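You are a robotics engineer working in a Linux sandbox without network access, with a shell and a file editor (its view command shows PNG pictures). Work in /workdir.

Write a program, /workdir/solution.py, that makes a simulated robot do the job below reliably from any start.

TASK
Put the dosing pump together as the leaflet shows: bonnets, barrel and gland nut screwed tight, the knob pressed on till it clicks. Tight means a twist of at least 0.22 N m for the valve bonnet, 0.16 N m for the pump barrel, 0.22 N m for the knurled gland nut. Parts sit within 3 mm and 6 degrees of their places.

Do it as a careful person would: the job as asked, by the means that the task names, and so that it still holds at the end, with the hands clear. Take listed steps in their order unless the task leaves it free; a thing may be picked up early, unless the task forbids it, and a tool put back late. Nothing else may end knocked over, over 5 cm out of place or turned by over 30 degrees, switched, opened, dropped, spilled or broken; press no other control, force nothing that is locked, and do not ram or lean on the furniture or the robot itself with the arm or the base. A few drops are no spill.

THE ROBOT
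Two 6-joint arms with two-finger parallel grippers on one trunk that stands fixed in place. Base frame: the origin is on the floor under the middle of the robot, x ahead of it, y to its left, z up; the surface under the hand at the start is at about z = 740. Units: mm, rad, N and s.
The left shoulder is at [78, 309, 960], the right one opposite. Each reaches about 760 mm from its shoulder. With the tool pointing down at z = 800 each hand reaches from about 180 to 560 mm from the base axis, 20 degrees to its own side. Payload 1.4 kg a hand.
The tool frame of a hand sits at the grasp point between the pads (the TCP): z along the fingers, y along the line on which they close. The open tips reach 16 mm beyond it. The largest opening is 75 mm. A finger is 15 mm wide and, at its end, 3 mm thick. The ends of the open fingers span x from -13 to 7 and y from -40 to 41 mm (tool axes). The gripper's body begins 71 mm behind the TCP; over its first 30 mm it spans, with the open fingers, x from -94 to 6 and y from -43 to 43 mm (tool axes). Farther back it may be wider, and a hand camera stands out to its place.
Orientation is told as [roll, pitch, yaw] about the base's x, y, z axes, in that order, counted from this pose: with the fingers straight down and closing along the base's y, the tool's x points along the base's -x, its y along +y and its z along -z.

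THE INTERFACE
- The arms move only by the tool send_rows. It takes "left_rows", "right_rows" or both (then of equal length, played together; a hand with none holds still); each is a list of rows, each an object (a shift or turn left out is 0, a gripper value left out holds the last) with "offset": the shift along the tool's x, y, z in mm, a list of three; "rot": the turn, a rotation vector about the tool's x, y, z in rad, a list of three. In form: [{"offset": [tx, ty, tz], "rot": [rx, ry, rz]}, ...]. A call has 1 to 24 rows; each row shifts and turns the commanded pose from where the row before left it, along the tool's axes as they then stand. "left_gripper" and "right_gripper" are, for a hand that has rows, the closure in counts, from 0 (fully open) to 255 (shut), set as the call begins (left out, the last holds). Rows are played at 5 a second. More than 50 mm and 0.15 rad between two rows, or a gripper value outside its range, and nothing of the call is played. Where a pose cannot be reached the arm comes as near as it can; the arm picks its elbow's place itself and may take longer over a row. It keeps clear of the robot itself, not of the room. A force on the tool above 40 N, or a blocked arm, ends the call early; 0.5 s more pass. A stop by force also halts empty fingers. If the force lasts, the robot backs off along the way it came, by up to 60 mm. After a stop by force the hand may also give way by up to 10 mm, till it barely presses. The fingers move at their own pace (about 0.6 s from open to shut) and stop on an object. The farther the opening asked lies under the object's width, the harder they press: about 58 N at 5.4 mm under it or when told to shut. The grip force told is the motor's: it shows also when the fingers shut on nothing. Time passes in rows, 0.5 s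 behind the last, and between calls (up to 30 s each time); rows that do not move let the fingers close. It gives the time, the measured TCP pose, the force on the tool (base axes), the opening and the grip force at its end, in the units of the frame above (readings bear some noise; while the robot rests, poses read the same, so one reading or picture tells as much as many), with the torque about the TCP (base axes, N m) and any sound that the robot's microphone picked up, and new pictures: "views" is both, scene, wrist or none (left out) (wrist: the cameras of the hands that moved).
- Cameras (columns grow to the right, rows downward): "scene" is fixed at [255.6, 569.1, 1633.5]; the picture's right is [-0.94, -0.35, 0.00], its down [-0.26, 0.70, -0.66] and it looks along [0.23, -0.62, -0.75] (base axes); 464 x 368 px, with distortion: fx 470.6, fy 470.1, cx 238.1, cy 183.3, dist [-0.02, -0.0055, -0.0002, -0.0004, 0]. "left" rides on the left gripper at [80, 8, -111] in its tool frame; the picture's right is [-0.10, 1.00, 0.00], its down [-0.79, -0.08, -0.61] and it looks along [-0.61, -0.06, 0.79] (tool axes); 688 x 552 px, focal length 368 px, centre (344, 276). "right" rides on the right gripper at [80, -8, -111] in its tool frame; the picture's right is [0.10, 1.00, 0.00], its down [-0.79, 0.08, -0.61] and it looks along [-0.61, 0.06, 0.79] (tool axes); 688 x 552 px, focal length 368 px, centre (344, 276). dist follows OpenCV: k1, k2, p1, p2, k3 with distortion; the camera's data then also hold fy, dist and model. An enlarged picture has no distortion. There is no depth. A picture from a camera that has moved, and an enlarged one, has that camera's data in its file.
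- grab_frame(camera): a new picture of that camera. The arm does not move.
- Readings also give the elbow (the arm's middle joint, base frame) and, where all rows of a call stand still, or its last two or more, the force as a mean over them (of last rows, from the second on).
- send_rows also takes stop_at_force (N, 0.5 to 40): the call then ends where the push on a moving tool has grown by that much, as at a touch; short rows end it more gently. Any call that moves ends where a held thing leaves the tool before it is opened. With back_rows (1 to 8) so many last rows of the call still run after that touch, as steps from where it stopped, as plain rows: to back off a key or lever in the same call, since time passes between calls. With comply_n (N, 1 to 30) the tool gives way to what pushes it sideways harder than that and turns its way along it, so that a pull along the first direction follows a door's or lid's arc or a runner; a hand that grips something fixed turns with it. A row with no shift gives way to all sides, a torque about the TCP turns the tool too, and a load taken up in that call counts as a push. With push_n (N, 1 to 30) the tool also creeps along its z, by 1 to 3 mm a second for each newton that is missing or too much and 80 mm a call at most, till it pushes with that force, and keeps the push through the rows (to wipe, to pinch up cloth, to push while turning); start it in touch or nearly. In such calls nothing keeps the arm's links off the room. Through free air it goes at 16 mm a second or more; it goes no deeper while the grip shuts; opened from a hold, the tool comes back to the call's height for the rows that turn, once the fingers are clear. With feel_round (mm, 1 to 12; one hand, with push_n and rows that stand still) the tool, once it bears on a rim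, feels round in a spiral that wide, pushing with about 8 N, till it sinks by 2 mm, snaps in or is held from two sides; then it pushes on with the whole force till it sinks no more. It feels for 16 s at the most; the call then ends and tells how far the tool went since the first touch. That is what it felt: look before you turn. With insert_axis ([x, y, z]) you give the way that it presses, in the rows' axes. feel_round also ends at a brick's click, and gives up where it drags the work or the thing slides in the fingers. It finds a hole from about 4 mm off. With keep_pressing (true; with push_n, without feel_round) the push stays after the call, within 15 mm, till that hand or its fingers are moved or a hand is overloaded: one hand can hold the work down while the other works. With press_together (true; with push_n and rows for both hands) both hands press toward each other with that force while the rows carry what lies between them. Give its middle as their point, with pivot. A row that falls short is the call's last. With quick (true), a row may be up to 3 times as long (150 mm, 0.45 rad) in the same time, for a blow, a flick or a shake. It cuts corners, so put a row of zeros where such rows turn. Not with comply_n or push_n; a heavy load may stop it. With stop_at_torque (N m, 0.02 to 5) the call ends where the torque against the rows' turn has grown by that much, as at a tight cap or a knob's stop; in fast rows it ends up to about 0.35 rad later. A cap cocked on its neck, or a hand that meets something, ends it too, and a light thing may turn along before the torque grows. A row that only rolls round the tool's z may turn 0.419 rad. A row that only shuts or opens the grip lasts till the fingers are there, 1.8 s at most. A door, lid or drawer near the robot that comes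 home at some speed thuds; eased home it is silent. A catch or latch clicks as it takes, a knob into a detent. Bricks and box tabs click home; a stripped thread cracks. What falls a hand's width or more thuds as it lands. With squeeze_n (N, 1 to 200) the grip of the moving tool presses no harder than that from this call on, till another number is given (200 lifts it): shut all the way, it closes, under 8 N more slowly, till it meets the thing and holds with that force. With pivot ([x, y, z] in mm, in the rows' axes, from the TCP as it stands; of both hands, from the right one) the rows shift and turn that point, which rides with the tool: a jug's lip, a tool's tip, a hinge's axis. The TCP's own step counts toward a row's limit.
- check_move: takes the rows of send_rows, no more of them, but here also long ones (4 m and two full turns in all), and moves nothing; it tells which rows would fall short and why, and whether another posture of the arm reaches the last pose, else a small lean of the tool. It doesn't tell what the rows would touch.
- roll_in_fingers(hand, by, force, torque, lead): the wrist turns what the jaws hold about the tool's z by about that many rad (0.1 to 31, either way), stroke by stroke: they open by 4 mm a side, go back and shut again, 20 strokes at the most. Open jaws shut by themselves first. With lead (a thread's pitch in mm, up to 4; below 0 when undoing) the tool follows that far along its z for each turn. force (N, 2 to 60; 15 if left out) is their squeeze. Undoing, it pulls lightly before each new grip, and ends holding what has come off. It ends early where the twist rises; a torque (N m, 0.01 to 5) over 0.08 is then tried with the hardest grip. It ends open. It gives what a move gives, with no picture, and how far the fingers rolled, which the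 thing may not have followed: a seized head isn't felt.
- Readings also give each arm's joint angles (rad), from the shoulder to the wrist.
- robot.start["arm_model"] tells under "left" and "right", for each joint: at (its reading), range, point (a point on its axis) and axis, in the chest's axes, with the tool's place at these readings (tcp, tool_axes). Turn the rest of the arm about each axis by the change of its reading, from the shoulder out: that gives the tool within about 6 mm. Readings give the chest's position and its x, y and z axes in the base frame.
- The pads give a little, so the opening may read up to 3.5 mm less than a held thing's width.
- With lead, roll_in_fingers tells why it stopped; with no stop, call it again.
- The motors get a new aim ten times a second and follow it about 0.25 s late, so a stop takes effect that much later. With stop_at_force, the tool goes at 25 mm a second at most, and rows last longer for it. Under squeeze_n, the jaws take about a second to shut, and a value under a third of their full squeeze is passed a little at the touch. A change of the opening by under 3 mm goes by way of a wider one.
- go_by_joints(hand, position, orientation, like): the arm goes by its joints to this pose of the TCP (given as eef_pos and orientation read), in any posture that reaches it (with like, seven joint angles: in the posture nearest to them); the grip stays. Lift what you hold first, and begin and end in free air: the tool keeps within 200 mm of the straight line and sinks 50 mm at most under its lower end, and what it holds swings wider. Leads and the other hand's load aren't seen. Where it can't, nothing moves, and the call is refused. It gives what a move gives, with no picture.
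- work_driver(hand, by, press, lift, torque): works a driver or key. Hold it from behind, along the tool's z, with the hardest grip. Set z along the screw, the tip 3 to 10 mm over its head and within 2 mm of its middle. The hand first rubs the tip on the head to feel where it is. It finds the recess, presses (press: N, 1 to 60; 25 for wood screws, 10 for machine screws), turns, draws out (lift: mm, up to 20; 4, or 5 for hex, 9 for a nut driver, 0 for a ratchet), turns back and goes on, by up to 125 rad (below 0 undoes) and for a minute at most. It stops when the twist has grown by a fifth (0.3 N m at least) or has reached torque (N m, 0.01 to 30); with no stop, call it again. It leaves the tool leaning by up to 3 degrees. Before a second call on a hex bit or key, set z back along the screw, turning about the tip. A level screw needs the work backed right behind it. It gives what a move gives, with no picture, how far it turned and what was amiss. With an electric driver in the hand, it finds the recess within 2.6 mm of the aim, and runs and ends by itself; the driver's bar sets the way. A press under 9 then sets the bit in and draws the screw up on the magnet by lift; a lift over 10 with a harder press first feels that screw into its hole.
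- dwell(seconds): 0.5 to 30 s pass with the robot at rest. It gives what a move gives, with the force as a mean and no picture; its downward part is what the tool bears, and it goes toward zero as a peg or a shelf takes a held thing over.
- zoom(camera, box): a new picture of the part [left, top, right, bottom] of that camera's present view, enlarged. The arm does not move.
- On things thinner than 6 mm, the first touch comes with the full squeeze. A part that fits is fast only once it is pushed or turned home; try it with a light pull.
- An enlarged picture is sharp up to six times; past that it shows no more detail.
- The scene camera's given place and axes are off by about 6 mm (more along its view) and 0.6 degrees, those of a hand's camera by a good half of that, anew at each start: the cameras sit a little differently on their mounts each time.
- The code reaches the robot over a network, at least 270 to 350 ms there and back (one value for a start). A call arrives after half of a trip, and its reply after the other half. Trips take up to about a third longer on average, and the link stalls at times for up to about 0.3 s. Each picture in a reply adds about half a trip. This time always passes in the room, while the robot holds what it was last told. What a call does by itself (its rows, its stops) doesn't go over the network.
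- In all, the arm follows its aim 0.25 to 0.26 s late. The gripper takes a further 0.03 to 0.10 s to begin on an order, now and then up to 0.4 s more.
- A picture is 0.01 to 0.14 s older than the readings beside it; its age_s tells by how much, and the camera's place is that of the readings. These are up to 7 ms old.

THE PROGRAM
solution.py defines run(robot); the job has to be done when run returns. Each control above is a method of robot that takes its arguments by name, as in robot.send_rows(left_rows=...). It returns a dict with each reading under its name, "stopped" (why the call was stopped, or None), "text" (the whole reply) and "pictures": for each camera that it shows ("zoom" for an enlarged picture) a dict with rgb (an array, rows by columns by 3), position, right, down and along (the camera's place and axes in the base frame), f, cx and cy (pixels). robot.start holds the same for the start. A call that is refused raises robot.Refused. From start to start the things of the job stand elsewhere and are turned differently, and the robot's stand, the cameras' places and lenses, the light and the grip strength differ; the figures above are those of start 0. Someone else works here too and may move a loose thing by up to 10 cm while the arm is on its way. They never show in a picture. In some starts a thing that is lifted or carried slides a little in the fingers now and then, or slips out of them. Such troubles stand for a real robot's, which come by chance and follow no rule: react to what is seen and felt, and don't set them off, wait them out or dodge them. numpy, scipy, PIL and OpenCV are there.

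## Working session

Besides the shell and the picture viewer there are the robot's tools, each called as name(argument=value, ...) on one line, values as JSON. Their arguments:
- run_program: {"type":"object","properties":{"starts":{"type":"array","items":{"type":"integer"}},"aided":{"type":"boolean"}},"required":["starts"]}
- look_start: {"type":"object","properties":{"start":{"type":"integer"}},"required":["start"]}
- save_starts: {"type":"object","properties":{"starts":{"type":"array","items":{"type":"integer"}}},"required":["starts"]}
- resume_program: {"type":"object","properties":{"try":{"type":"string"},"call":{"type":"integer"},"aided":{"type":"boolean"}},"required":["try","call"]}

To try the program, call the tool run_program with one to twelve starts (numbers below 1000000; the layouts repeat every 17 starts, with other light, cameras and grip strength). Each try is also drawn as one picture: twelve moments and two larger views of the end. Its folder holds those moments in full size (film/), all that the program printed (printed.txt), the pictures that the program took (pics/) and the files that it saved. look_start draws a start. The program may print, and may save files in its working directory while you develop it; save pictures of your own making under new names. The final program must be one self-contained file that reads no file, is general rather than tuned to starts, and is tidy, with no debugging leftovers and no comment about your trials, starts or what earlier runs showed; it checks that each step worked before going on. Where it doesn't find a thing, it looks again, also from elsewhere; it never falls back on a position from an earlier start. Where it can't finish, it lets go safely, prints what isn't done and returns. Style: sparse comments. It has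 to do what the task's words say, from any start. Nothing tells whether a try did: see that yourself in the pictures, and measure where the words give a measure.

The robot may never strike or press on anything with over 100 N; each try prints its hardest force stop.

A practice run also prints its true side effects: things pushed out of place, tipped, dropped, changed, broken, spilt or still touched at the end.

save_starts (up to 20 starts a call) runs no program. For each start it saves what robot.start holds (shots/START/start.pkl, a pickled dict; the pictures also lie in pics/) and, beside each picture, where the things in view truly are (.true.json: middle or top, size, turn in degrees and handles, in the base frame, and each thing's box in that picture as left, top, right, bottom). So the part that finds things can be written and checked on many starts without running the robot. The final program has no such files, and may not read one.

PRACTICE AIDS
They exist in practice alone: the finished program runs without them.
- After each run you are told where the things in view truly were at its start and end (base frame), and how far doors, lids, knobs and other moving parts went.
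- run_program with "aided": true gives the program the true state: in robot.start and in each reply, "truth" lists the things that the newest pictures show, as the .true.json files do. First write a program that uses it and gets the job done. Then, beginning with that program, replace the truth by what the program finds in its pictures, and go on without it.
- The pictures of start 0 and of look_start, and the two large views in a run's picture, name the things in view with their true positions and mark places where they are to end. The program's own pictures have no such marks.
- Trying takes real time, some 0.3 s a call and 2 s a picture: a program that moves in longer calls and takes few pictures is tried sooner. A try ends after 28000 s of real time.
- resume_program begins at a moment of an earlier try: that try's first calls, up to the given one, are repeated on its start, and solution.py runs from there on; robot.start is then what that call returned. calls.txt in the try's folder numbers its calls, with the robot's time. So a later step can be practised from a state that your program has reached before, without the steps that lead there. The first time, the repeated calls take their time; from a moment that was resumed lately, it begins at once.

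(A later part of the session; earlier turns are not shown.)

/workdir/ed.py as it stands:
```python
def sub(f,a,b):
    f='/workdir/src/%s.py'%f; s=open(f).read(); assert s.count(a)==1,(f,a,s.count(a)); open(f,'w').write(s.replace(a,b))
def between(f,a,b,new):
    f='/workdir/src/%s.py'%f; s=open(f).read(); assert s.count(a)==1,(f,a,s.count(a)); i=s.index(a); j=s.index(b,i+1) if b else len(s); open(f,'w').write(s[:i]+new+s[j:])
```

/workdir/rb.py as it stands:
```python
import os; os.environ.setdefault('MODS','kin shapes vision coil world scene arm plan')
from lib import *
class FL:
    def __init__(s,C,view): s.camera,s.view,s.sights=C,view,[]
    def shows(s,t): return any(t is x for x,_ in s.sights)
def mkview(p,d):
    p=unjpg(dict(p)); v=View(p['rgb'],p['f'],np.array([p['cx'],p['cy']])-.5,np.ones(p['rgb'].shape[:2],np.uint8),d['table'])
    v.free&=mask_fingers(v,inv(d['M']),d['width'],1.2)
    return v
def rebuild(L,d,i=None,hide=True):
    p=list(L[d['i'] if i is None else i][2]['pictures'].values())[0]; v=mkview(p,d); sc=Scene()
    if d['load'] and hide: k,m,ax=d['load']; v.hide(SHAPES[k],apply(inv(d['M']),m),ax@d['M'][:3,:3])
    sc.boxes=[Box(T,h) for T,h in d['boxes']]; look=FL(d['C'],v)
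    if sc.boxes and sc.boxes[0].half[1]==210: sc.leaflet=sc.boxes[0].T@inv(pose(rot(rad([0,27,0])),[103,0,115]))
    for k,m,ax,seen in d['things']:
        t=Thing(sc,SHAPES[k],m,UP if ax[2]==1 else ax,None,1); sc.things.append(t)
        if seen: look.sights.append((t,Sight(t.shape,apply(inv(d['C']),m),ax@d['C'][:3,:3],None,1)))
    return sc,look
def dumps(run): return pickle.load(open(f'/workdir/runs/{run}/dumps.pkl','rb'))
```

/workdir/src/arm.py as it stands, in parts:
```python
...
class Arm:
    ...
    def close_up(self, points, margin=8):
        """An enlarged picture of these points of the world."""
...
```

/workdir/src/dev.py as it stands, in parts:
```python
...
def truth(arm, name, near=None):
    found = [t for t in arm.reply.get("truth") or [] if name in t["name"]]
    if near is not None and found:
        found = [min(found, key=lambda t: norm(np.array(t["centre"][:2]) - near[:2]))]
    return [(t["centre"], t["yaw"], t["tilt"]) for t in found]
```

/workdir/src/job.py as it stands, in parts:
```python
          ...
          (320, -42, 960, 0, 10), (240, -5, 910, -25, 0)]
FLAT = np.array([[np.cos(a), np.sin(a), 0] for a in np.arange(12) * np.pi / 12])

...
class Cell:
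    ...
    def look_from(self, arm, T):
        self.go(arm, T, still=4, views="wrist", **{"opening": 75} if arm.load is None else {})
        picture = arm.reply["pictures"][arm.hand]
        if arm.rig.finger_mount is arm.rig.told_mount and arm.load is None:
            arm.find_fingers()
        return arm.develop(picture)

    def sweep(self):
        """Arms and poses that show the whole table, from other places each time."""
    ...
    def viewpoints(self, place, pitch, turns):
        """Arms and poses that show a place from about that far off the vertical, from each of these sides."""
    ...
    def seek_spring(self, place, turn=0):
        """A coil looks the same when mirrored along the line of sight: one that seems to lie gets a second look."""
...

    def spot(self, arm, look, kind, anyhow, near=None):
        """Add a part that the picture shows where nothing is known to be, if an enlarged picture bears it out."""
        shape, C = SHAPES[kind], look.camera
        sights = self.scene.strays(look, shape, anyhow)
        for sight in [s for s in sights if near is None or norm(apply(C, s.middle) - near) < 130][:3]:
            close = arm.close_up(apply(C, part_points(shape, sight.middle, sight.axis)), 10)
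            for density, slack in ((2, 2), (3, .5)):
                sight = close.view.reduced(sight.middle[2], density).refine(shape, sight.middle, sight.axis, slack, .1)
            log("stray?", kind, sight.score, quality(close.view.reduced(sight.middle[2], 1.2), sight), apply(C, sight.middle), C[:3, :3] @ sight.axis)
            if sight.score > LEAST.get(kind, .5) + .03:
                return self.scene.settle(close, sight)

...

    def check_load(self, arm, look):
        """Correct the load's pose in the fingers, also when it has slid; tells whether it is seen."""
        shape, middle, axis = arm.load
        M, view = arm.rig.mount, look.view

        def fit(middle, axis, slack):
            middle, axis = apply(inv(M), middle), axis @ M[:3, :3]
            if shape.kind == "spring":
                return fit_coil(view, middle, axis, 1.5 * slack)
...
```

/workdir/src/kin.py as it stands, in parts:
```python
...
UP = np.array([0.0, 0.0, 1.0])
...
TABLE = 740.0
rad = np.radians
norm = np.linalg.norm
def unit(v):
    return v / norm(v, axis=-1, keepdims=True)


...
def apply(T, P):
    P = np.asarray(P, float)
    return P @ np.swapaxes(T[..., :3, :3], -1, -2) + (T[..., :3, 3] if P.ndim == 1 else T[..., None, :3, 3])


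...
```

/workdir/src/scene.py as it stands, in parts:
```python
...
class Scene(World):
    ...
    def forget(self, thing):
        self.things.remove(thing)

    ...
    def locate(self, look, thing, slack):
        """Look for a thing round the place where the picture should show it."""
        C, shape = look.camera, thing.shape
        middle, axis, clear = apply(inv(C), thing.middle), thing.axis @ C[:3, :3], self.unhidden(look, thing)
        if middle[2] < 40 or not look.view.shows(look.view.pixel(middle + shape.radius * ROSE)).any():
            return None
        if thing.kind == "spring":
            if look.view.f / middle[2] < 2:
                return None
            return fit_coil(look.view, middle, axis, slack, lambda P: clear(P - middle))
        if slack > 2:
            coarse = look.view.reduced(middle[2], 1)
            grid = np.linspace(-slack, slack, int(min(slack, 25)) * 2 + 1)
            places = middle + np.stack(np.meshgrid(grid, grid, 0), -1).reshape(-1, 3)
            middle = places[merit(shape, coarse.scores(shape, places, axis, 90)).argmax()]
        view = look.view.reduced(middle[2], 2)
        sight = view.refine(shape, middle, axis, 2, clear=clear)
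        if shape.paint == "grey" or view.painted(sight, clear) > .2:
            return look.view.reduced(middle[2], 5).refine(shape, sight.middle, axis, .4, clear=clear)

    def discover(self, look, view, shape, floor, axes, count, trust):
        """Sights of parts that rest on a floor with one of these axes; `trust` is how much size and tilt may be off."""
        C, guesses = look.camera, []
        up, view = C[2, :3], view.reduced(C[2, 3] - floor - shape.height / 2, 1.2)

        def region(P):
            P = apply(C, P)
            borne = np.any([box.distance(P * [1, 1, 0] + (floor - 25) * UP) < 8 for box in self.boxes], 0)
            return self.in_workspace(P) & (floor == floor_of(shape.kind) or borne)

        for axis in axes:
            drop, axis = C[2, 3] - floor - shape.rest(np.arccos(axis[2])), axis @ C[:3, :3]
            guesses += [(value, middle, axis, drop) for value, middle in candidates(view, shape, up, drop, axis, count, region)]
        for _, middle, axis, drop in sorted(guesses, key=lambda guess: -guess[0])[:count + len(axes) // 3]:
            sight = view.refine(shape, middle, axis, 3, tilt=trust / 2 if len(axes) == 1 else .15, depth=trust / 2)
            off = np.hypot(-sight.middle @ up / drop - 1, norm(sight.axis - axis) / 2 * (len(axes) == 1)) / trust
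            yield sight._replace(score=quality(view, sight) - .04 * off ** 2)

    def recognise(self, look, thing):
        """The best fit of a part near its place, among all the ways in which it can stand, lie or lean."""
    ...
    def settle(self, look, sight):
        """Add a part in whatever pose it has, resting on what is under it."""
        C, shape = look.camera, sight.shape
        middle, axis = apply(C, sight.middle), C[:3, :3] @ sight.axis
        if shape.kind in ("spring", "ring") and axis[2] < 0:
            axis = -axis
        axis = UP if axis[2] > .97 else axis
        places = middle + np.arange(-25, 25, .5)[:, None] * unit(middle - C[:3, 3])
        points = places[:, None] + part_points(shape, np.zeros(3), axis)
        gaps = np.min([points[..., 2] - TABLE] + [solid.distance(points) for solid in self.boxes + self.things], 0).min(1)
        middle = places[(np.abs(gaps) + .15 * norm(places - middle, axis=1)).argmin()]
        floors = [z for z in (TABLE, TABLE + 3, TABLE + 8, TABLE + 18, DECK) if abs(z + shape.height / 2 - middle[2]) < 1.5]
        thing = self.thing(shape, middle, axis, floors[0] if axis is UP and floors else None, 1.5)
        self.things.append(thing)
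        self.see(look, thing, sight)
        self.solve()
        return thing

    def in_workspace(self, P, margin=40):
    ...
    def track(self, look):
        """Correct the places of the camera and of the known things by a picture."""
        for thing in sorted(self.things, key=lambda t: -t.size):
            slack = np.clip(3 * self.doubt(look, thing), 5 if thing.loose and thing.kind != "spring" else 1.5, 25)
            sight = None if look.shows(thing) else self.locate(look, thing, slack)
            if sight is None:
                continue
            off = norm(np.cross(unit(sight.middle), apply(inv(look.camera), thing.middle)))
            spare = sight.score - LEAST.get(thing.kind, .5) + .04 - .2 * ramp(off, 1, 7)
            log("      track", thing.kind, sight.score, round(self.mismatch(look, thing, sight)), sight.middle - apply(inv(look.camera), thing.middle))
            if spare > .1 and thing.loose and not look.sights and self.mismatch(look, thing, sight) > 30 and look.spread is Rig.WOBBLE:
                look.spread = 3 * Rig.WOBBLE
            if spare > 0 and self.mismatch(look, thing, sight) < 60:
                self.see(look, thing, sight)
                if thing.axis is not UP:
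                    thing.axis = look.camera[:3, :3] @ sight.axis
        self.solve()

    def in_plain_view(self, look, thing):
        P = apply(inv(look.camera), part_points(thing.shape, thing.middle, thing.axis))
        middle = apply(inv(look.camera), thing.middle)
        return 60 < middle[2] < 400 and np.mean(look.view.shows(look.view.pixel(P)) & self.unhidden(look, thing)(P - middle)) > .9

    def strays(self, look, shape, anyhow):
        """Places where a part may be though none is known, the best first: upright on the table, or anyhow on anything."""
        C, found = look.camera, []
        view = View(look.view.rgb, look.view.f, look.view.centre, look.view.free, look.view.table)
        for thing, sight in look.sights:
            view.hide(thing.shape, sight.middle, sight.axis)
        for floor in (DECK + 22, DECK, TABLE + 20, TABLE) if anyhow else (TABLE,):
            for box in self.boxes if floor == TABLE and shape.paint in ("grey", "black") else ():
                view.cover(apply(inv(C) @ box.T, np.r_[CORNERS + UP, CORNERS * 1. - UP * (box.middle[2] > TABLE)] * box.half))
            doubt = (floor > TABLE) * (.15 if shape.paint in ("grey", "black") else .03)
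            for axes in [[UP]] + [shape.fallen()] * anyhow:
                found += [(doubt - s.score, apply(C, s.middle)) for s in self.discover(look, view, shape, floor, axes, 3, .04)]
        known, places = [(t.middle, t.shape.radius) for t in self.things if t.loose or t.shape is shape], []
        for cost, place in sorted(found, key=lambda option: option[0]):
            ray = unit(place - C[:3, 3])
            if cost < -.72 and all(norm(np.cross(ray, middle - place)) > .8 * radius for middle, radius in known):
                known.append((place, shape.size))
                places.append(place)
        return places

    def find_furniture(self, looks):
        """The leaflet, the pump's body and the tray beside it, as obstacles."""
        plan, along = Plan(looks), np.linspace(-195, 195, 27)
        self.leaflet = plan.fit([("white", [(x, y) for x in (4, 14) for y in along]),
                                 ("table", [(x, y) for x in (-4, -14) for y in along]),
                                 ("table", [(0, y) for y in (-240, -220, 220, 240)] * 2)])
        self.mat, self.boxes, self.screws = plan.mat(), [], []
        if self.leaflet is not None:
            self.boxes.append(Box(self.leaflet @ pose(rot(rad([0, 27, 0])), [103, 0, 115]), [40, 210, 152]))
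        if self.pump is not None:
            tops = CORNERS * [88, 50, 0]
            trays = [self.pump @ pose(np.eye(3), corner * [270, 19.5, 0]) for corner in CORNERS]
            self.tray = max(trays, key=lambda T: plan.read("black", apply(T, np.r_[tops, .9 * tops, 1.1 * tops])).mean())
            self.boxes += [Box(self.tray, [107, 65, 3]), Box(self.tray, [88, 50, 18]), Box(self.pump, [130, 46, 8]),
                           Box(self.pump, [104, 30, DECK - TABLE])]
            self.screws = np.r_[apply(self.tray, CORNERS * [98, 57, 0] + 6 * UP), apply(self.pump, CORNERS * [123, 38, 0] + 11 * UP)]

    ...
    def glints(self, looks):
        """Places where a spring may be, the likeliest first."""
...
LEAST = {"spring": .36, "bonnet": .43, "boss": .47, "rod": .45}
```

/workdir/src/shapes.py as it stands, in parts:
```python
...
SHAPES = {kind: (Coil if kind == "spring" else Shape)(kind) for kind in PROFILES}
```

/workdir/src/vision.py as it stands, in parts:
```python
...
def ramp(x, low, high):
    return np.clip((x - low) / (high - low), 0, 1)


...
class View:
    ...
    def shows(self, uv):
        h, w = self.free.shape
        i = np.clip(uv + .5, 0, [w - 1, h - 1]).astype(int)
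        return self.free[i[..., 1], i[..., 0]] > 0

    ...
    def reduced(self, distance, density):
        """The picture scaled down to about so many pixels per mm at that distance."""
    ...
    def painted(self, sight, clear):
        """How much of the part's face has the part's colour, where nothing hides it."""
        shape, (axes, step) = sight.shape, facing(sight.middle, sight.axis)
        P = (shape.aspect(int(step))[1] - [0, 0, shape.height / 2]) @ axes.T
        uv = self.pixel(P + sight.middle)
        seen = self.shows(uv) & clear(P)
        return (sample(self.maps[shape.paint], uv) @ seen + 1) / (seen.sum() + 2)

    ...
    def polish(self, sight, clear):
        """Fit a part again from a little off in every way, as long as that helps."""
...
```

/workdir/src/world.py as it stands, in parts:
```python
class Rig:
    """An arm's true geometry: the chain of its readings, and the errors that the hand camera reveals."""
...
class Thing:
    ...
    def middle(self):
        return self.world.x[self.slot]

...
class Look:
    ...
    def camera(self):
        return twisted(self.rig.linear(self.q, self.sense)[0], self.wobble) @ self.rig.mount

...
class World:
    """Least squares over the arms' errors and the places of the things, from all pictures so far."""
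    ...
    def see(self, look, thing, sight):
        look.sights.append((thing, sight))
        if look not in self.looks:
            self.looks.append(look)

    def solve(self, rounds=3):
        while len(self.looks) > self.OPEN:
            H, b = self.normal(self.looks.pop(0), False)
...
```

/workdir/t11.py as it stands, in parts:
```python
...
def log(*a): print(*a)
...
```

```bash
cd /workdir && cp -r src bak/src_ctx9 && cat ed.py && cat > e5.py <<'EOF'
from ed import *
between("job", "    def spot(self, arm, look, kind, anyhow, near=None):", "    def check_load(self, arm, look):", '''    def spot(self, arm, shape, places):
        """The best sight of a part that enlarged pictures give at any of these places."""
        best = Find(0, None, None, None, None)
        for place in places[:4]:
            look = arm.close_up(place[None], shape.size + 14)
            value, sight = self.scene.recognise(look, Thing(World(), shape, place, UP, None, 1))
            place = apply(look.camera, sight.middle)
            log("stray?", shape.kind, value, sight.score, place, look.camera[:3, :3] @ sight.axis)
            if value > best.value and self.scene.vacant(look, place, shape):
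                best = Find(value, look, sight, place, look.camera[:3, :3] @ sight.axis)
            if best.value > CERTAIN:
                break
        return best

    def confirm(self, first):
        """Add a part that plainly stands there, or that shows alike from two sides; tells whether it is added."""
        shape, finds = first.sight.shape, [first]
        if first.value > CERTAIN and first.axis[2] > .97:
            return self.scene.settle(first.look, first.sight)
        for arm, T in self.viewpoints(first.place, rad(18), (.9, -.9, 0)):
            if all(norm((T @ arm.rig.mount - find.look.camera)[:3, 3]) > 80 for find in finds):
                self.observe(arm, self.look_from(arm, T))
                new = self.spot(arm, shape, [first.place])
                if new.value < LIKELY and first.value + new.value < 2 * LIKELY:
                    break
                for old in finds:
                    alike = abs(old.axis @ new.axis) if shape.kind == "ring" else old.axis @ new.axis
                    if alike > .93 and norm(old.place - new.place) < 20:
                        thing = self.scene.settle(new.look, new.sight)
                        self.scene.see(old.look, thing, old.sight)
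                        self.scene.solve()
                        return thing
                finds.append(new)

    def search(self, kind, near=None):
        """Look for a loose part, first round a place and then all over the table; tells whether it is found."""
        log("SEARCH", kind, near)
        round_it = () if near is None else self.viewpoints(np.r_[near[:2], TABLE + 10], rad(10), (0, .8, -.8))
        shape, refuted = SHAPES[kind], []
        for k, (arm, T) in enumerate(chain(round_it, self.sweep())):
            look = self.look_from(arm, T)
            self.observe(arm, look)
            if kind == "spring":
                if any(self.seek_spring(place, .4 * (k % 3 - 1)) for place in self.scene.glints([look])[:3]):
                    return True
                continue
            finds = []
            for anyhow in (False, True):
                if max([0] + [find.value for find in finds]) < CERTAIN:
                    places = [p for p in self.scene.strays(look, shape, anyhow) if all(norm(p - q) > 15 for q in refuted)]
                    finds.append(self.spot(arm, shape, places[:2 + 2 * anyhow]))
            best = max(finds, key=lambda find: find.value)
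            if best.value > LIKELY:
                if self.confirm(best):
                    log("FOUND", kind, self.scene.things[-1].middle, self.scene.things[-1].axis, truth(arm, kind, best.place))
                    return True
                refuted.append(best.place)
        return False

    def observe(self, arm, look, strained=False):
        """Update the scene and the pose of the load from a picture, and follow parts that someone has moved."""
        if strained:
            look.spread = Rig.STRAINED
        look.shows_load = arm.load is not None and self.check_load(arm, look)
        self.scene.track(look)
        for thing in [] if strained else [t for t in self.scene.things if t.loose and t.axis is UP and t.kind != "spring"]:
            if not look.shows(thing) and self.scene.in_plain_view(look, thing):
                self.scene.forget(thing)
                places = [place for place in self.scene.strays(look, thing.shape, False) if norm(place - thing.middle) < 130]
                find = self.spot(arm, thing.shape, places[:3])
                if find.value > .95:
                    self.scene.settle(find.look, find.sight)
                    log("MOVED", thing.kind, thing.middle, self.scene.things[-1].middle)
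                else:
                    self.scene.things.append(thing)

''')
sub("job", '''FLAT = np.array''', '''Find = namedtuple("Find", "value look sight place axis")
LIKELY, CERTAIN = .72, 1.05
FLAT = np.array''')
sub("world", '''        look.sights.append((thing, sight))
        if look not in''', '''        look.sights.append((thing, sight))
        if thing.axis is not UP:
            axis, ray = np.array([sight.axis, unit(sight.middle)]) @ look.camera[:3, :3].T
            miss = axis * np.sign(axis @ thing.axis) - thing.axis
            thing.axis = unit(thing.axis + miss - .6 * ray * (ray @ miss))
        if look not in''')
sub("scene", '''                if thing.axis is not UP:
                    thing.axis = look.camera[:3, :3] @ sight.axis
''', '')
sub("scene", '''        if shape.paint == "grey" or view.painted(sight, clear) > .2:
            return look''', '''        if shape.paint == "grey" or view.painted(sight, clear) > .2:
            if thing.axis is not UP:
                return look.view.reduced(middle[2], 3).polish(sight, clear)
            return look''')
sub("scene", '''            spare = sight.score - LEAST.get(thing.kind, .5) + .04 - .2 * ramp(off, 1, 7)
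''', '''            fallen = thing.axis is not UP and thing.kind != "spring"
            spare = sight.score - LEAST.get(thing.kind, .5) + .04 + .08 * fallen - .2 * ramp(off, 1, 7)
''')
sub("scene", '''        thing = self.thing(shape, middle, axis, floors[0] if axis is UP and floors else None, 1.5)
''', '''        floor = floors[0] if abs(axis[2]) > .97 and floors else None
        thing = self.thing(shape, middle, axis, floor, 4 if floor is None and shape.kind != "spring" else 1.5)
''')
sub("scene", '''    def discover(self, look, view, shape, floor, axes, count, trust):''', '''    def discover(self, look, view, shape, floor, axes, count, trust, reach=np.inf):''')
sub("scene", '''            P = apply(C, P)
            borne''', '''            near, P = norm(P, axis=-1) < reach, apply(C, P)
            borne''')
sub("scene", "return self.in_workspace(P) & (floor ==", "return near & self.in_workspace(P) & (floor ==")
between("scene", "                found += [(doubt - s.score", "    def find_furniture", '''                found += [(doubt - s.score, apply(C, s.middle)) for s in self.discover(look, view, shape, floor, axes, 3, .04, 480)]
        places = []
        for cost, place in sorted(found, key=lambda option: option[0]):
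            ray = unit(place - C[:3, 3])
            if cost < -.72 and self.vacant(look, place, shape) and all(norm(np.cross(ray, p - place)) > .8 * shape.size for p in places):
                places.append(place)
        return places

    def vacant(self, look, place, shape):
        """Whether no known part is what a picture shows at a place."""
        ray = unit(place - look.camera[:3, 3])
        return all(norm(np.cross(ray, t.middle - place)) > .8 * t.shape.radius for t in self.things if t.loose or t.shape is shape)

''')
EOF
python e5.py && cat dr2.py ex17.py ex13.py build.sh t11.py
```

```text
def sub(f,a,b):
    f='/workdir/src/%s.py'%f; s=open(f).read(); assert s.count(a)==1,(f,a,s.count(a)); open(f,'w').write(s.replace(a,b))
def between(f,a,b,new):
    f='/workdir/src/%s.py'%f; s=open(f).read(); assert s.count(a)==1,(f,a,s.count(a)); i=s.index(a); j=s.index(b,i+1) if b else len(s); open(f,'w').write(s[:i]+new+s[j:])
from rb import *
cases=pickle.load(open('data/drops/cases.pkl','rb'))
mats=pickle.load(open('data/drops/mats.pkl','rb')); ims=[]
for n in eval(sys.argv[1]):
    c=cases[n]
    if c['kind']=='spring' or c['tilt']<20 or c['kind'] in sys.argv[2:]: continue
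    sc,look=rebuild({c['iw']:c['wide'][0]},c['wide'][1]); sh=SHAPES[c['kind']]; C=look.camera
    sc.things=[t for t in sc.things if not(t.kind==c['kind'] and norm(t.middle-c['p'])<20)]; look.sights=[x for x in look.sights if x[0] in sc.things]
    sc.mat=mats[c['run']]
    p=c['p']+(np.array([-10,8,0]) if '16' in c['run'] else 0)
    t0=time.time(); S=sc.strays(look,sh,True)
    print(n,c['kind'],c['tilt'],' '.join('%.0f'%(norm(np.cross(unit(s-C[:3,3]),s-p))) for s in S[:8]),'%.1fs'%(time.time()-t0),flush=True)
    im=look.view.rgb.copy()
    for k,x in enumerate(S[:5]): u=look.view.pixel(apply(inv(C),x)); cv2.putText(im,str(k),tuple(np.int32(u)),0,.8,(0,255,0),2)
    ims.append(cv2.putText(cv2.resize(im,(550,440)),str(n),(2,14),0,.5,(255,255,0)))
sheet(ims[:9],'v/a.png',3)
def drop(c, kind, rng):
    thing = c.scene.loose(kind)[0]
    hold = cheapest(c.holds(thing, c.round_about(thing)))
    if np.isinf(hold[0]):
        return None
    p, arm = thing.middle.copy(), hold.arm
    c.take(thing, hold)
    place = np.r_[(p + rng.uniform(.1, .6) * (c.scene.pump[:3, 3] - p))[:2], rng.uniform(830, 930)]
    T = arm.rig.tool(raised(arm, arm.q, place[2], 0))
    c.go(arm, T, still=0)
    T = shifted(T, level(place - T[:3, 3]) * min(1, 90 / norm(level(place - T[:3, 3]))))
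    T[:3, :3] = rot(rng.normal(0, .15, 3)) @ T[:3, :3]
    path = route(arm, T, c.solids(), round(arm.width))
    arm.load = None
    arm.follow(path, 25, 15, opening=75, still=4)
    return arm.pose[:3, 3]


def run(robot):
    robot = Logged(robot); rng = np.random.default_rng(int(robot.start["left_eef_pos"][0] * 10))
    try:
        c = Assembly(robot)
        c.survey(); gone = []
        for kind in ["spring", "seat", "poppet", "ring", "bush", "knob", "piston", "nut", "bonnet", "barrel", "seat", "poppet", "bonnet"]:
            try:
                c.back_off()
                if not c.scene.loose(kind):
                    continue
                place = drop(c, kind, rng)
                if place is None:
                    continue
                found = None
                for arm, T in chain(c.viewpoints(np.r_[place[:2], TABLE + 10], rad(10), (0,)), c.sweep()):
                    look = c.look_from(arm, T); c.observe(arm, look)
                    new = [t for t in arm.reply["truth"] if kind in t["name"] and all(norm(t["centre"] - o.middle) > 8 for o in c.scene.of(kind)) and all(k != kind or norm(t["centre"] - o) > 8 for k, o in gone)]
                    if new:
                        found = new[0]; break
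                log("DROPPED", kind, place, found and (found["centre"], found["yaw"], found["tilt"]))
                if found:
                    p = np.array(found["centre"], float)
                    for arm, T in c.viewpoints(p, rad(20), (0, .9, -.9)):
                        look = c.look_from(arm, T); c.observe(arm, look)
                        close = arm.close_up(p[None], SHAPES[kind].size + 14); c.observe(arm, close)
                        log("SHOT", kind, p)
                    gone.append((kind, p))
                    c.scene.boxes.append(Box(pose(np.eye(3), p), [SHAPES[kind].radius * .8] * 2 + [min(p[2] - TABLE, SHAPES[kind].size)]))
            except Trouble as t:
                log("TROUBLE", t)
                for arm in c.arms:
                    if arm.load is not None:
                        arm.load = None; arm.send(still=4, opening=75)
    except Exception:
        log(traceback.format_exc())
        print(traceback.format_exc()[-100:])
    finally:
        robot.save()
def run(robot):
    robot = Logged(robot); t0 = time.time()
    try:
        c = restore(STATE) if STATE else Assembly(robot)
        try:
            c.work() if STATE else c.assemble()
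        except Trouble as trouble:
            log("GIVE UP", trouble)
        c.withdraw()
        print("left:", [k for k, _ in c.to_do()])
    except Exception:
        log(traceback.format_exc())
        print(traceback.format_exc()[-100:])
    finally:
        log("CPU", time.process_time(), time.time() - t0, __import__("resource").getrusage(0).ru_maxrss // 1000)
        robot.save()
#!/bin/bash
cd /workdir; cat src/{kin,shapes,vision,coil,world,scene,arm,plan,job,dev}.py $1 > solution.py
if [ -n "$2" ]; then echo "STATE = base64.b64decode('$(base64 -w0 $2)')" >> solution.py; else echo "STATE = None" >> solution.py; fi
python -m py_compile solution.py
import os; os.environ['MODS']='kin shapes vision coil world scene arm plan job dev'
from lib import *
import lib
def log(*a): print(*a)
lib.log=log
class R: start={'pictures':{}}; Refused=Exception
lib.Logged(R)
lib.__dict__['__name__']='lib'
def cell(run):
    f=sorted(glob.glob(f'runs/{run}/state_*.pkl'),key=lambda s:int(s.split('_')[-1][:-4]))[0]
    c=lib.restore(open(f,'rb').read())
    c.__dict__.update(fitted={},done=set(),used=[],sweeps=1,missing=[],unsure=False); c.scene.mat=None
    for a in c.arms: a.clicked=False; a.barred=[]
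    return c
def chainplan(c,kind,p,tilt,head):
    sc=c.scene; old=sc.loose(kind)[0]; sc.forget(old); sh=SHAPES[kind]; site=c.sites(kind)[0]
    axis=UP if tilt==0 else np.array([np.sin(tilt)*np.cos(head),np.sin(tilt)*np.sin(head),np.cos(tilt)]); mid=np.r_[p,TABLE+sh.rest(tilt)]
    c.fitted={}; out=[]; t0=time.time()
    for k in PLACES:
        if k==kind: break
        for s in c.sites(k): c.expect(k,s)
    for _ in range(4):
        th=Thing(World(),sh,mid,axis,None,1); H=list(c.holds(th,c.round_about(th))); cost,hold=c.direct(H,kind,site,th)
        way=c.relay(th,H,site) if cost>3 else (np.inf,)
        if np.isfinite(cost) and cost<way[0]+2: out.append('direct %.1f slant %d'%(cost,np.degrees(slant(hold.load)))); break
        if np.isinf(way[0]): out.append('FAIL %d'%len(H)); break
        _,hold,mid,tilt,turns=way; out.append('relay %.1f slant %d tilt %d'%(way[0],np.degrees(slant(hold.load)),np.degrees(tilt)))
        axis=UP if abs(tilt)<.6 else rot((bearing(mid[:2]-hold.arm.chain.base)+turns[0])*UP)@[np.sin(tilt),0,np.cos(tilt)]
        if axis is UP: mid=np.r_[mid[:2],TABLE+sh.height/2]
    for t in c.fitted.values(): sc.forget(t)
    sc.things.append(old)
    return out,round(time.time()-t0,1)
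if __name__!='x':
    c=cell('020_start12'); print([(t.kind,t.middle[:2].round().tolist()) for t in c.scene.things])
    for kind,p,tilt,head in eval(sys.argv[1]):
        print(kind,p,tilt,head,*chainplan(c,kind,p,rad(tilt),rad(head)),flush=True)
```

```bash
cd /workdir && export OMP_NUM_THREADS=1 && (python dr2.py '[25,26,77,78,79,111,112,24,110]' 2>&1 | tail -12) & (cd /workdir; export OMP_NUM_THREADS=1; python t11.py "[('bush',[330,-60],180,0),('seat',[330,-60],180,0),('knob',[330,-60],180,0),('nut',[330,-60],180,0),('barrel',[330,-60],180,0),('bonnet',[330,-60],103,30),('piston',[330,-60],97,130),('barrel',[330,-60],95,200),('poppet',[330,-60],110,60),('knob',[330,-60],90,60)]" 2>&1 | tail -12); wait
```

```text
25 bonnet 104 93 21 7.0s
26 bonnet 104 166 12.2s
77 bonnet 104 86 5 9.1s
78 bonnet 104 98 193 10.0s
79 bonnet 104 5 87 7.8s
111 bonnet 104 22 149 156 11.3s
112 bonnet 104 2 69 98 11.1s
24 bonnet 104 6 9.5s
110 bonnet 104 2 68 8.3s
[('boss', [481.0, 4.0]), ('port', [482.0, -74.0]), ('port', [480.0, 82.0]), ('knob', [541.0, -154.0]), ('piston', [605.0, -146.0]), ('seat', [568.0, -83.0]), ('ring', [291.0, -153.0]), ('seat', [302.0, 113.0]), ('poppet', [401.0, 148.0]), ('nut', [453.0, -222.0]), ('bush', [628.0, -9.0]), ('poppet', [539.0, 70.0]), ('bonnet', [327.0, 334.0]), ('bonnet', [736.0, 158.0]), ('barrel', [560.0, -236.0]), ('spring', [418.0, 111.0]), ('spring', [354.0, 139.0])]
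bush [330, -60] 180 0 ['relay 10.0 slant 143 tilt 90', 'relay 3.6 slant 53 tilt 0', 'direct 0.4 slant 29'] 36.3
seat [330, -60] 180 0 ['relay 9.2 slant 143 tilt 90', 'direct 4.6 slant -39'] 20.9
knob [330, -60] 180 0 ['relay 10.3 slant 143 tilt 90', 'direct 5.4 slant -40'] 29.7
nut [330, -60] 180 0 ['relay 9.0 slant 143 tilt 90', 'relay 2.5 slant 53 tilt 0', 'direct 0.3 slant 29'] 35.0
barrel [330, -60] 180 0 ['relay 7.0 slant 140 tilt 95', 'relay 2.2 slant 61 tilt 0', 'direct 0.1 slant 25'] 31.6
bonnet [330, -60] 103 30 ['relay 7.5 slant 118 tilt 103', 'relay 4.5 slant 73 tilt 17', 'direct 0.3 slant 20'] 24.7
piston [330, -60] 97 130 ['relay 4.1 slant 67 tilt 0', 'direct 0.7 slant 29'] 20.1
barrel [330, -60] 95 200 ['relay 3.5 slant 65 tilt 0', 'direct 0.1 slant 25'] 19.3
poppet [330, -60] 110 60 ['relay 8.8 slant 105 tilt 90', 'direct 6.3 slant -40'] 16.4
knob [330, -60] 90 60 ['direct 5.1 slant -40'] 14.1
```

```bash
cd /workdir && ./build.sh ex13.py
```

```text
(no output)
```

run_program(starts=[28,29,33,94], aided=true)

```text
start 28: the program ran to its end; ended at 1675 s after 459 calls; force stops 0; side effects: none; picture: runs/030_start28/film.png
truly, at the start (base frame, mm): valve seat middle [376.0, 535.0, 748.0], turned 172.0 degrees; poppet middle [258.0, 100.0, 755.0], turned -163.0 degrees; valve spring middle [342.0, 308.0, 748.0], turned 12.0 degrees; valve seat middle [526.0, 261.0, 748.0], turned -59.0 degrees; poppet middle [247.0, 215.0, 755.0], turned -125.0 degrees; valve spring middle [560.0, 467.0, 748.0], turned -163.0 degrees; seal ring middle [496.0, -217.0, 744.0], turned 3.0 degrees; piston middle [537.0, 41.0, 792.0], turned 22.0 degrees; guide bush middle [593.0, 219.0, 748.0], turned -9.0 degrees; valve bonnet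 middle [612.0, 513.0, 775.0], turned -171.0 degrees; valve bonnet middle [578.0, 366.0, 775.0], turned -49.0 degrees; pump barrel middle [317.0, 119.0, 780.0], turned 78.0 degrees; knurled gland nut middle [475.0, -78.0, 752.0], turned 140.0 degrees; rod knob middle [522.0, 150.0, 751.0], turned -149.0 degrees
truly, at the end (base frame, mm): poppet middle [435.0, 277.0, 806.0], turned 174.0 degrees; valve spring middle [436.0, 277.0, 822.0], turned 175.0 degrees; piston middle [435.0, 199.0, 854.0], turned 25.0 degrees; guide bush middle [436.0, 200.0, 863.0], turned 18.0 degrees; valve bonnet middle [435.0, 278.0, 818.0], turned 157.0 degrees; valve bonnet middle [435.0, 122.0, 818.0], turned -89.0 degrees; pump barrel middle [435.0, 200.0, 823.0], turned 97.0 degrees; knurled gland nut middle [435.0, 200.0, 863.0], turned 160.0 degrees; rod knob middle [435.0, 199.0, 907.0], turned -91.0 degrees
left: []

start 29: the program ran to its end; ended at 1955 s after 542 calls; force stops 0; side effects: none; picture: runs/030_start29/film.png
truly, at the start (base frame, mm): valve seat middle [308.0, 111.0, 748.0], turned 119.0 degrees; poppet middle [407.0, 145.0, 755.0], turned -107.0 degrees; valve spring middle [423.0, 108.0, 748.0], turned 152.0 degrees; valve seat middle [571.0, -88.0, 748.0], turned -20.0 degrees; poppet middle [544.0, 65.0, 755.0], turned 120.0 degrees; valve spring middle [360.0, 137.0, 748.0], turned 53.0 degrees; seal ring middle [293.0, -154.0, 744.0], turned 105.0 degrees; piston middle [607.0, -152.0, 792.0], turned 168.0 degrees; guide bush middle [632.0, -15.0, 748.0], turned -2.0 degrees; valve bonnet middle [335.0, 331.0, 775.0], turned 136.0 degrees; valve bonnet middle [743.0, 151.0, 775.0], turned -138.0 degrees; pump barrel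 middle [561.0, -241.0, 780.0], turned 115.0 degrees; knurled gland nut middle [454.0, -225.0, 752.0], turned -111.0 degrees; rod knob middle [543.0, -158.0, 751.0], turned 101.0 degrees
truly, at the end (base frame, mm): valve spring middle [484.0, -79.0, 822.0], turned 127.0 degrees; valve seat middle [486.0, -78.0, 796.0], turned -15.0 degrees; poppet middle [485.0, -78.0, 806.0], turned 68.0 degrees; seal ring middle [485.0, 0.0, 798.0], turned 68.0 degrees; piston middle [485.0, 0.0, 854.0], turned -171.0 degrees; valve bonnet middle [485.0, 78.0, 818.0], turned 92.0 degrees; valve bonnet middle [485.0, -78.0, 818.0], turned 156.0 degrees; pump barrel middle [485.0, 0.0, 823.0], turned 140.0 degrees; knurled gland nut middle [485.0, 0.0, 863.0], turned -99.0 degrees; rod knob middle [485.0, 0.0, 907.0], turned 165.0 degrees
left: []

start 33: the program ran to its end; ended at 7140 s after 1483 calls; force stops 0; side effects: none; picture: runs/030_start33/film.png
truly, at the start (base frame, mm): valve seat middle [382.0, 245.0, 748.0], turned -140.0 degrees; poppet middle [622.0, 174.0, 755.0], turned 133.0 degrees; valve seat middle [353.0, 167.0, 748.0], turned 25.0 degrees; poppet middle [570.0, 190.0, 755.0], turned -46.0 degrees; valve spring middle [473.0, 499.0, 748.0], turned -117.0 degrees; seal ring middle [370.0, 108.0, 744.0], turned -8.0 degrees; piston middle [690.0, -287.0, 792.0], turned 148.0 degrees; guide bush middle [577.0, 110.0, 748.0], turned 150.0 degrees; valve bonnet middle [687.0, 339.0, 775.0], turned -132.0 degrees; valve bonnet middle [628.0, 239.0, 775.0], turned -22.0 degrees; pump barrel middle [494.0, -246.0, 780.0], turned -54.0 degrees; knurled gland nut middle [331.0, 30.0, 752.0], turned 2.0 degrees; rod knob middle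 [590.0, -137.0, 751.0], turned 118.0 degrees
truly, at the end (base frame, mm): valve seat middle [484.0, 178.0, 796.0], turned -146.0 degrees; poppet middle [486.0, 22.0, 806.0], turned 128.0 degrees; valve seat middle [486.0, 22.0, 796.0], turned 16.0 degrees; poppet middle [485.0, 178.0, 806.0], turned -50.0 degrees; valve spring middle [487.0, 22.0, 822.0], turned 135.0 degrees; seal ring middle [370.0, 108.0, 744.0], turned -8.0 degrees; piston middle [690.0, -287.0, 792.0], turned 148.0 degrees; guide bush middle [577.0, 110.0, 748.0], turned 150.0 degrees; valve bonnet middle [687.0, 339.0, 775.0], turned -132.0 degrees; valve bonnet middle [628.0, 239.0, 775.0], turned -22.0 degrees; pump barrel middle [494.0, -246.0, 780.0], turned -54.0 degrees; knurled gland nut middle [331.0, 30.0, 752.0], turned 2.0 degrees; rod knob middle [590.0, -137.0, 751.0], turned 118.0 degrees
left: ['spring', 'bonnet', 'bonnet', 'ring', 'barrel', 'piston', 'bush', 'nut', 'knob']

start 94: the program ran to its end; ended at 2261 s after 604 calls; force stops 0; side effects: none; picture: runs/030_start94/film.png
truly, at the start (base frame, mm): valve seat middle [375.0, 286.0, 748.0], turned 92.0 degrees; poppet middle [362.0, 175.0, 755.0], turned 103.0 degrees; valve spring middle [535.0, 148.0, 766.0], turned 13.0 degrees; valve seat middle [610.0, 293.0, 748.0], turned 155.0 degrees; poppet middle [676.0, 157.0, 755.0], turned -136.0 degrees; valve spring middle [432.0, 137.0, 748.0], turned -117.0 degrees; seal ring middle [354.0, 99.0, 744.0], turned 173.0 degrees; piston middle [341.0, -214.0, 792.0], turned 167.0 degrees; guide bush middle [581.0, -177.0, 748.0], turned -19.0 degrees; valve bonnet middle [602.0, 91.0, 775.0], turned -133.0 degrees; valve bonnet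 middle [633.0, -22.0, 775.0], turned 177.0 degrees; pump barrel middle [437.0, -311.0, 780.0], turned -96.0 degrees; knurled gland nut middle [482.0, -452.0, 752.0], turned 164.0 degrees; rod knob middle [378.0, -98.0, 751.0], turned 109.0 degrees
truly, at the end (base frame, mm): valve seat middle [485.0, 27.0, 796.0], turned 64.0 degrees; poppet middle [485.0, 27.0, 806.0], turned 94.0 degrees; valve spring middle [486.0, 27.0, 822.0], turned -1.0 degrees; seal ring middle [485.0, -50.0, 798.0], turned 148.0 degrees; piston middle [485.0, -49.0, 854.0], turned -179.0 degrees; guide bush middle [485.0, -49.0, 863.0], turned -2.0 degrees; valve bonnet middle [485.0, 28.0, 818.0], turned -152.0 degrees; valve bonnet middle [485.0, -128.0, 818.0], turned 140.0 degrees; pump barrel middle [485.0, -50.0, 823.0], turned -65.0 degrees; knurled gland nut middle [485.0, -50.0, 863.0], turned -153.0 degrees; rod knob middle [485.0, -49.0, 907.0], turned 107.0 degrees
left: []
```

View /workdir/runs/030_start33/film.png

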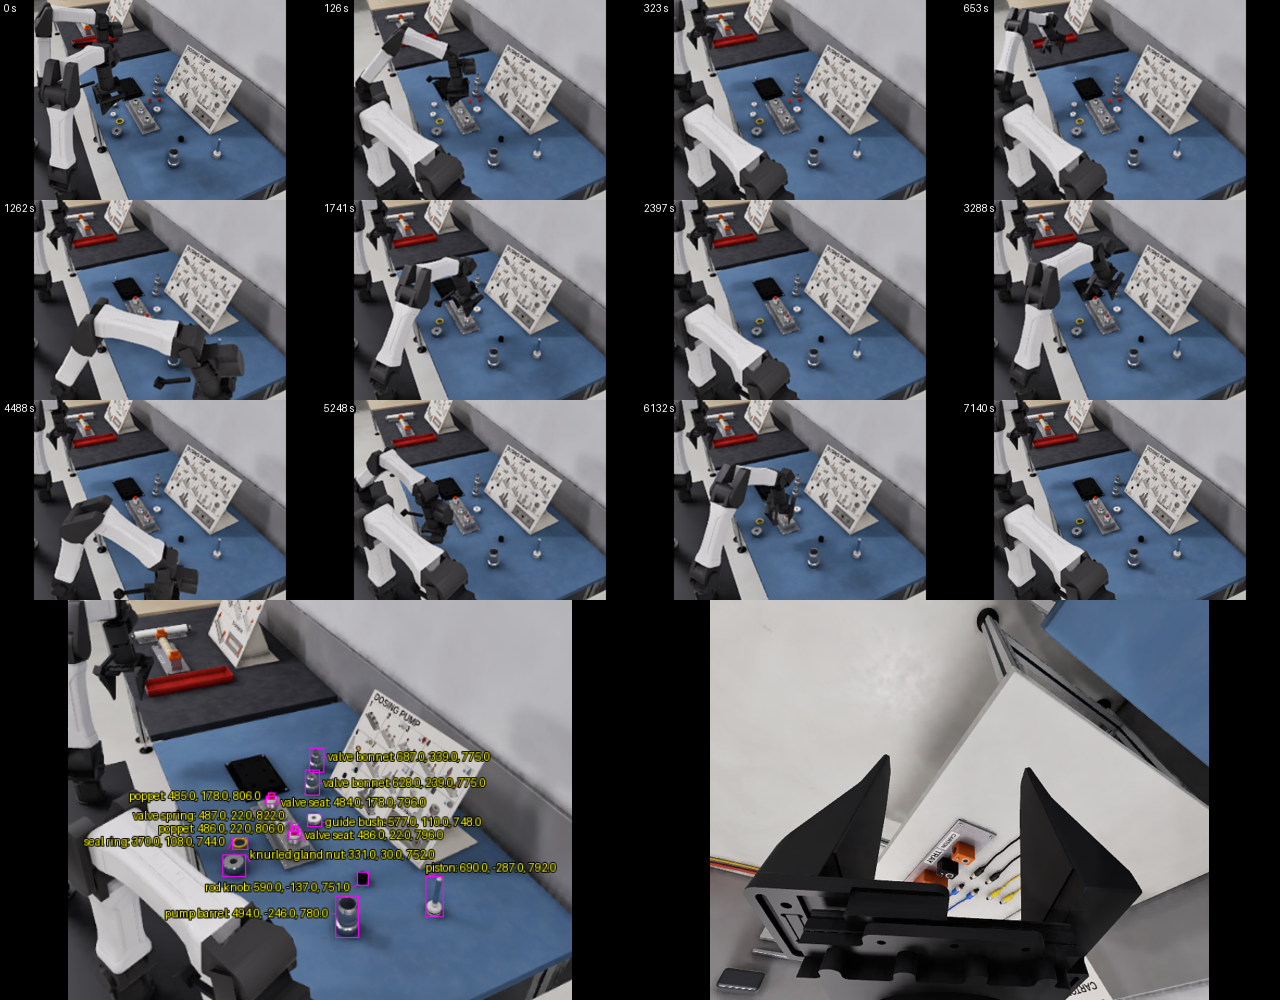

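```bash
cd /workdir; for s in 28 29 94; do echo == $s; grep "TROUBLE\|screwed\|GIVE\|SLID\|SEARCH\|MOVED\|CPU" runs/030_start$s/log.txt; done; echo == 33; grep "TROUBLE\|GIVE\|SLID\|SEARCH\|spring?\|MOVED\|CPU" runs/030_start33/log.txt | head -70
```

```text
== 28
181   screwed 730.03 True
245   screwed 730.55 True
339   screwed 735.04 True
436   screwed 731.45 True
459 CPU 352.64 2036.02 613
== 29
92 TROUBLE the spring isn't where it was
93 SEARCH spring [415.82 110.99 747.99]
194   screwed 726.85 True
275   screwed 723.83 True
302 TROUBLE the barrel fell from the fingers
303 SEARCH barrel [ 562.02 -203.45  937.38]
388   screwed 725.93 True
438 TROUBLE the nut fell from the fingers
439 SEARCH nut [ 453.06 -221.28  781.04]
518   screwed 747.95 True
542 CPU 386.72 2367.22 514
== 94
51 SEARCH barrel None
58 SEARCH spring None
96 TROUBLE the seat doesn't go in
187 MOVED piston [ 341.82 -214.72  793.05] [ 341.05 -215.08  792.52]
194 MOVED piston [ 340.85 -215.29  792.53] [ 340.95 -214.79  792.52]
291   screwed 728.99 True
360   screwed 729.97 True
481   screwed 723.92 True
582   screwed 730.38 True
604 CPU 581.78 2727.07 627
== 33
20 spring? [513.18 465.48 752.  ] 0.19 [523.44 472.35 759.4 ] [0.02 0.95 0.3 ]
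22 spring? [501.27 470.01 752.  ] 0.00 [521.74 462.87 725.48] [0.05 0.97 0.22]
24 spring? [543.95 260.34 752.  ] 0.11 [559.56 277.29 728.99] [-0.56  0.81 -0.14]
26 spring? [434.17 124.13 752.  ] 0.07 [456.73 118.92 733.93] [ 0.98 -0.05  0.19]
28 spring? [419.14 472.92 752.  ] 0.18 [429.87 478.41 748.78] [0.03 1.   0.05]
31 spring? [ 568.82 -107.38  752.  ] 0.09 [ 581.11 -105.79  763.34] [0.69 0.72 0.01]
35 spring? [ 667.15 -296.02  752.  ] 0.19 [ 658.79 -281.92  772.57] [0.87 0.47 0.15]
38 spring? [454.06 465.56 752.  ] 0.00 [448.06 460.23 748.9 ] [0.24 0.97 0.06]
41 spring? [ 582.67 -494.47  752.  ] 0.22 [ 562.85 -480.13  790.71] [0.3  0.95 0.07]
44 spring? [533.  483.3 752. ] 0.17 [550.53 476.16 730.64] [0.05 0.98 0.2 ]
44 SEARCH spring None
48 spring? [ 398.65 -500.99  752.  ] 0.24 [ 411.91 -496.54  778.79] [ 0.04  0.99 -0.12]
50 spring? [ 365.62 -502.84  752.  ] 0.22 [ 362.66 -492.01  779.82] [ 0.06  0.99 -0.16]
52 spring? [ 441.46 -495.89  752.  ] 0.06 [ 428.27 -513.76  693.27] [ 0.99 -0.02 -0.12]
56 spring? [ 592.78 -492.51  752.  ] 0.12 [ 597.87 -483.8   750.05] [0.02 1.   0.08]
59 spring? [468.06  26.77 752.  ] 0.06 [470.59   9.21 740.07] [ 0.09  0.97 -0.22]
61 spring? [476.2  -17.08 752.  ] 0.06 [459.75 -22.62 758.65] [0.03 0.99 0.13]
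65 spring? [427.8  260.52 752.  ] 0.15 [432.58 277.12 736.37] [1.   0.07 0.03]
67 spring? [249.92 133.47 752.  ] 0.16 [258.35 142.02 694.33] [ 0.99 -0.06  0.11]
71 spring? [447.94 -22.71 752.  ] 0.02 [441.89  -6.54 735.96] [0.98 0.18 0.1 ]
73 spring? [430.1  -32.09 752.  ] 0.14 [434.27 -20.45 751.32] [ 1.   -0.01  0.02]
75 spring? [ 263.55 -468.18  752.  ] 0.18 [ 259.02 -459.64  726.29] [-0.01  0.99  0.13]
79 spring? [456.36 507.35 752.  ] 0.63 [459.51 507.31 744.05] [0.03 0.   1.  ]
79 SEARCH spring None
83 spring? [ 561.17 -507.99  752.  ] 0.14 [ 566.32 -496.33  742.14] [ 1.   -0.    0.02]
86 spring? [ 567.69 -512.25  752.  ] 0.13 [ 567.79 -528.26  725.33] [-0.06  1.    0.01]
88 spring? [ 555.86 -510.46  752.  ] 0.16 [ 538.36 -516.05  749.92] [ 0.99 -0.11  0.09]
90 spring? [ 579.2  -513.58  752.  ] 0.21 [ 552.85 -490.22  772.5 ] [0.34 0.94 0.  ]
93 spring? [ 584.9  -487.45  752.  ] 0.12 [ 626.77 -482.31  713.12] [0.02 1.   0.05]
97 spring? [525.24 464.15 752.  ] 0.15 [534.62 477.48 757.3 ] [-0.03  0.99  0.16]
99 spring? [541.66 263.   752.  ] 0.12 [546.61 278.1  743.93] [0.11 0.99 0.12]
105 spring? [422.71 262.31 752.  ] 0.17 [433.45 276.77 742.37] [-0.14 -0.06  0.99]
107 spring? [425.44 219.28 752.  ] 0.21 [433.51 230.26 750.25] [ 0.99 -0.    0.14]
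111 spring? [ 262.   -468.55  752.  ] 0.18 [ 258.41 -460.63  729.15] [-0.    0.99  0.11]
113 spring? [ 285.7  -496.02  752.  ] 0.27 [ 281.86 -502.53  757.19] [ 0.06  1.   -0.08]
116 spring? [252.56  59.37 752.  ] 0.16 [262.61  62.99 704.29] [ 1.   -0.04 -0.  ]
121 spring? [548.06 210.94 752.  ] 0.10 [568.33 190.52 733.94] [-0.38  0.83  0.41]
123 spring? [419.84 475.17 752.  ] 0.17 [433.74 476.64 759.08] [0.02 1.   0.04]
126 spring? [399.83 721.36 752.  ] 0.10 [435.69 735.23 740.88] [ 0.97 -0.12  0.19]
128 spring? [564.01 712.5  752.  ] 0.08 [598.31 743.5  727.23] [ 0.9  -0.29  0.32]
131 spring? [519.26  57.88 752.  ] 0.36 [525.12  52.3  745.36] [-0.29  0.06  0.96]
133 MOVED bush [567.93 119.31 746.91] [577.17 115.21 747.57]
134 spring? [517.55  53.13 757.32] 0.26 [530.41  54.05 753.54] [-0.37 -0.43  0.82]
144 MOVED bush [577.13 115.54 747.58] [566.94 117.95 747.45]
182 MOVED barrel [ 491.66 -239.33  780.  ] [ 491.71 -239.23  779.96]
196 TROUBLE the spring can't be reached
197 SEARCH spring [517.21  53.02 757.13]
201 spring? [509.8  165.79 752.  ] 0.13 [520.37 161.62 732.29] [ 0.94 -0.06  0.33]
204 spring? [ 509.34 -481.74  752.  ] 0.09 [ 528.07 -479.66  762.59] [ 0.01  0.96 -0.27]
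210 spring? [549.86 259.04 752.  ] 0.11 [548.1  276.99 743.24] [-0.23  0.97  0.08]
212 spring? [521.2  320.85 752.  ] 0.15 [514.98 320.61 771.28] [-0.24 -0.1   0.97]
214 spring? [355.78 683.85 752.  ] 0.03 [344.22 697.26 747.44] [ 0.99  0.07 -0.13]
218 spring? [519.84  48.27 752.  ] 0.37 [522.85  51.96 749.51] [-0.3   0.06  0.95]
220 spring? [517.93  52.35 757.34] 0.32 [522.85  53.38 753.77] [ 0.66  0.09 -0.75]
220 TROUBLE the spring can't be reached
221 SEARCH spring [517.92  52.37 757.33]
225 spring? [517.62 161.11 752.  ] 0.03 [522.31 162.22 729.32] [ 0.1   0.98 -0.15]
228 spring? [ 562.33 -404.03  752.  ] 0.01 [ 564.16 -405.35  744.49] [ 0.25  0.96 -0.13]
230 spring? [ 662.64 -471.77  752.  ] 0.04 [ 668.17 -477.81  762.4 ] [0.97 0.17 0.15]
236 spring? [550.32 260.84 752.  ] 0.12 [546.91 277.4  745.61] [-0.23  0.97  0.1 ]
238 spring? [357.94 674.28 752.  ] 0.02 [353.36 694.87 750.51] [ 0.99  0.08 -0.09]
240 spring? [456.5  482.85 752.  ] 0.11 [453.52 466.48 733.69] [0.06 0.99 0.11]
243 spring? [519.58  47.48 752.  ] 0.01 [551.47  52.73 725.2 ] [-0.13  0.98  0.16]
245 spring? [265.2  -96.08 752.  ] 0.14 [ 267.14 -104.66  705.01] [ 0.97 -0.06  0.25]
250 spring? [ 664.42 -299.73  752.  ] 0.04 [ 702.31 -293.61  742.38] [0.29 0.95 0.06]
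252 spring? [ 370.24 -501.22  752.  ] 0.25 [ 386.33 -498.58  769.42] [ 0.05  0.99 -0.11]
254 spring? [ 433.72 -517.    752.  ] 0.11 [ 447.23 -507.51  702.54] [ 0.06  0.98 -0.19]
257 spring? [ 529.55 -500.47  752.  ] 0.18 [ 528.24 -489.69  778.16] [-0.99  0.1  -0.09]
259 spring? [ 548.42 -499.63  752.  ] 0.15 [ 531.07 -511.83  748.43] [ 0.99 -0.14  0.1 ]
261 spring? [ 514.54 -502.53  752.  ] 0.17 [ 529.15 -495.19  751.8 ] [ 0.99 -0.12  0.05]
```

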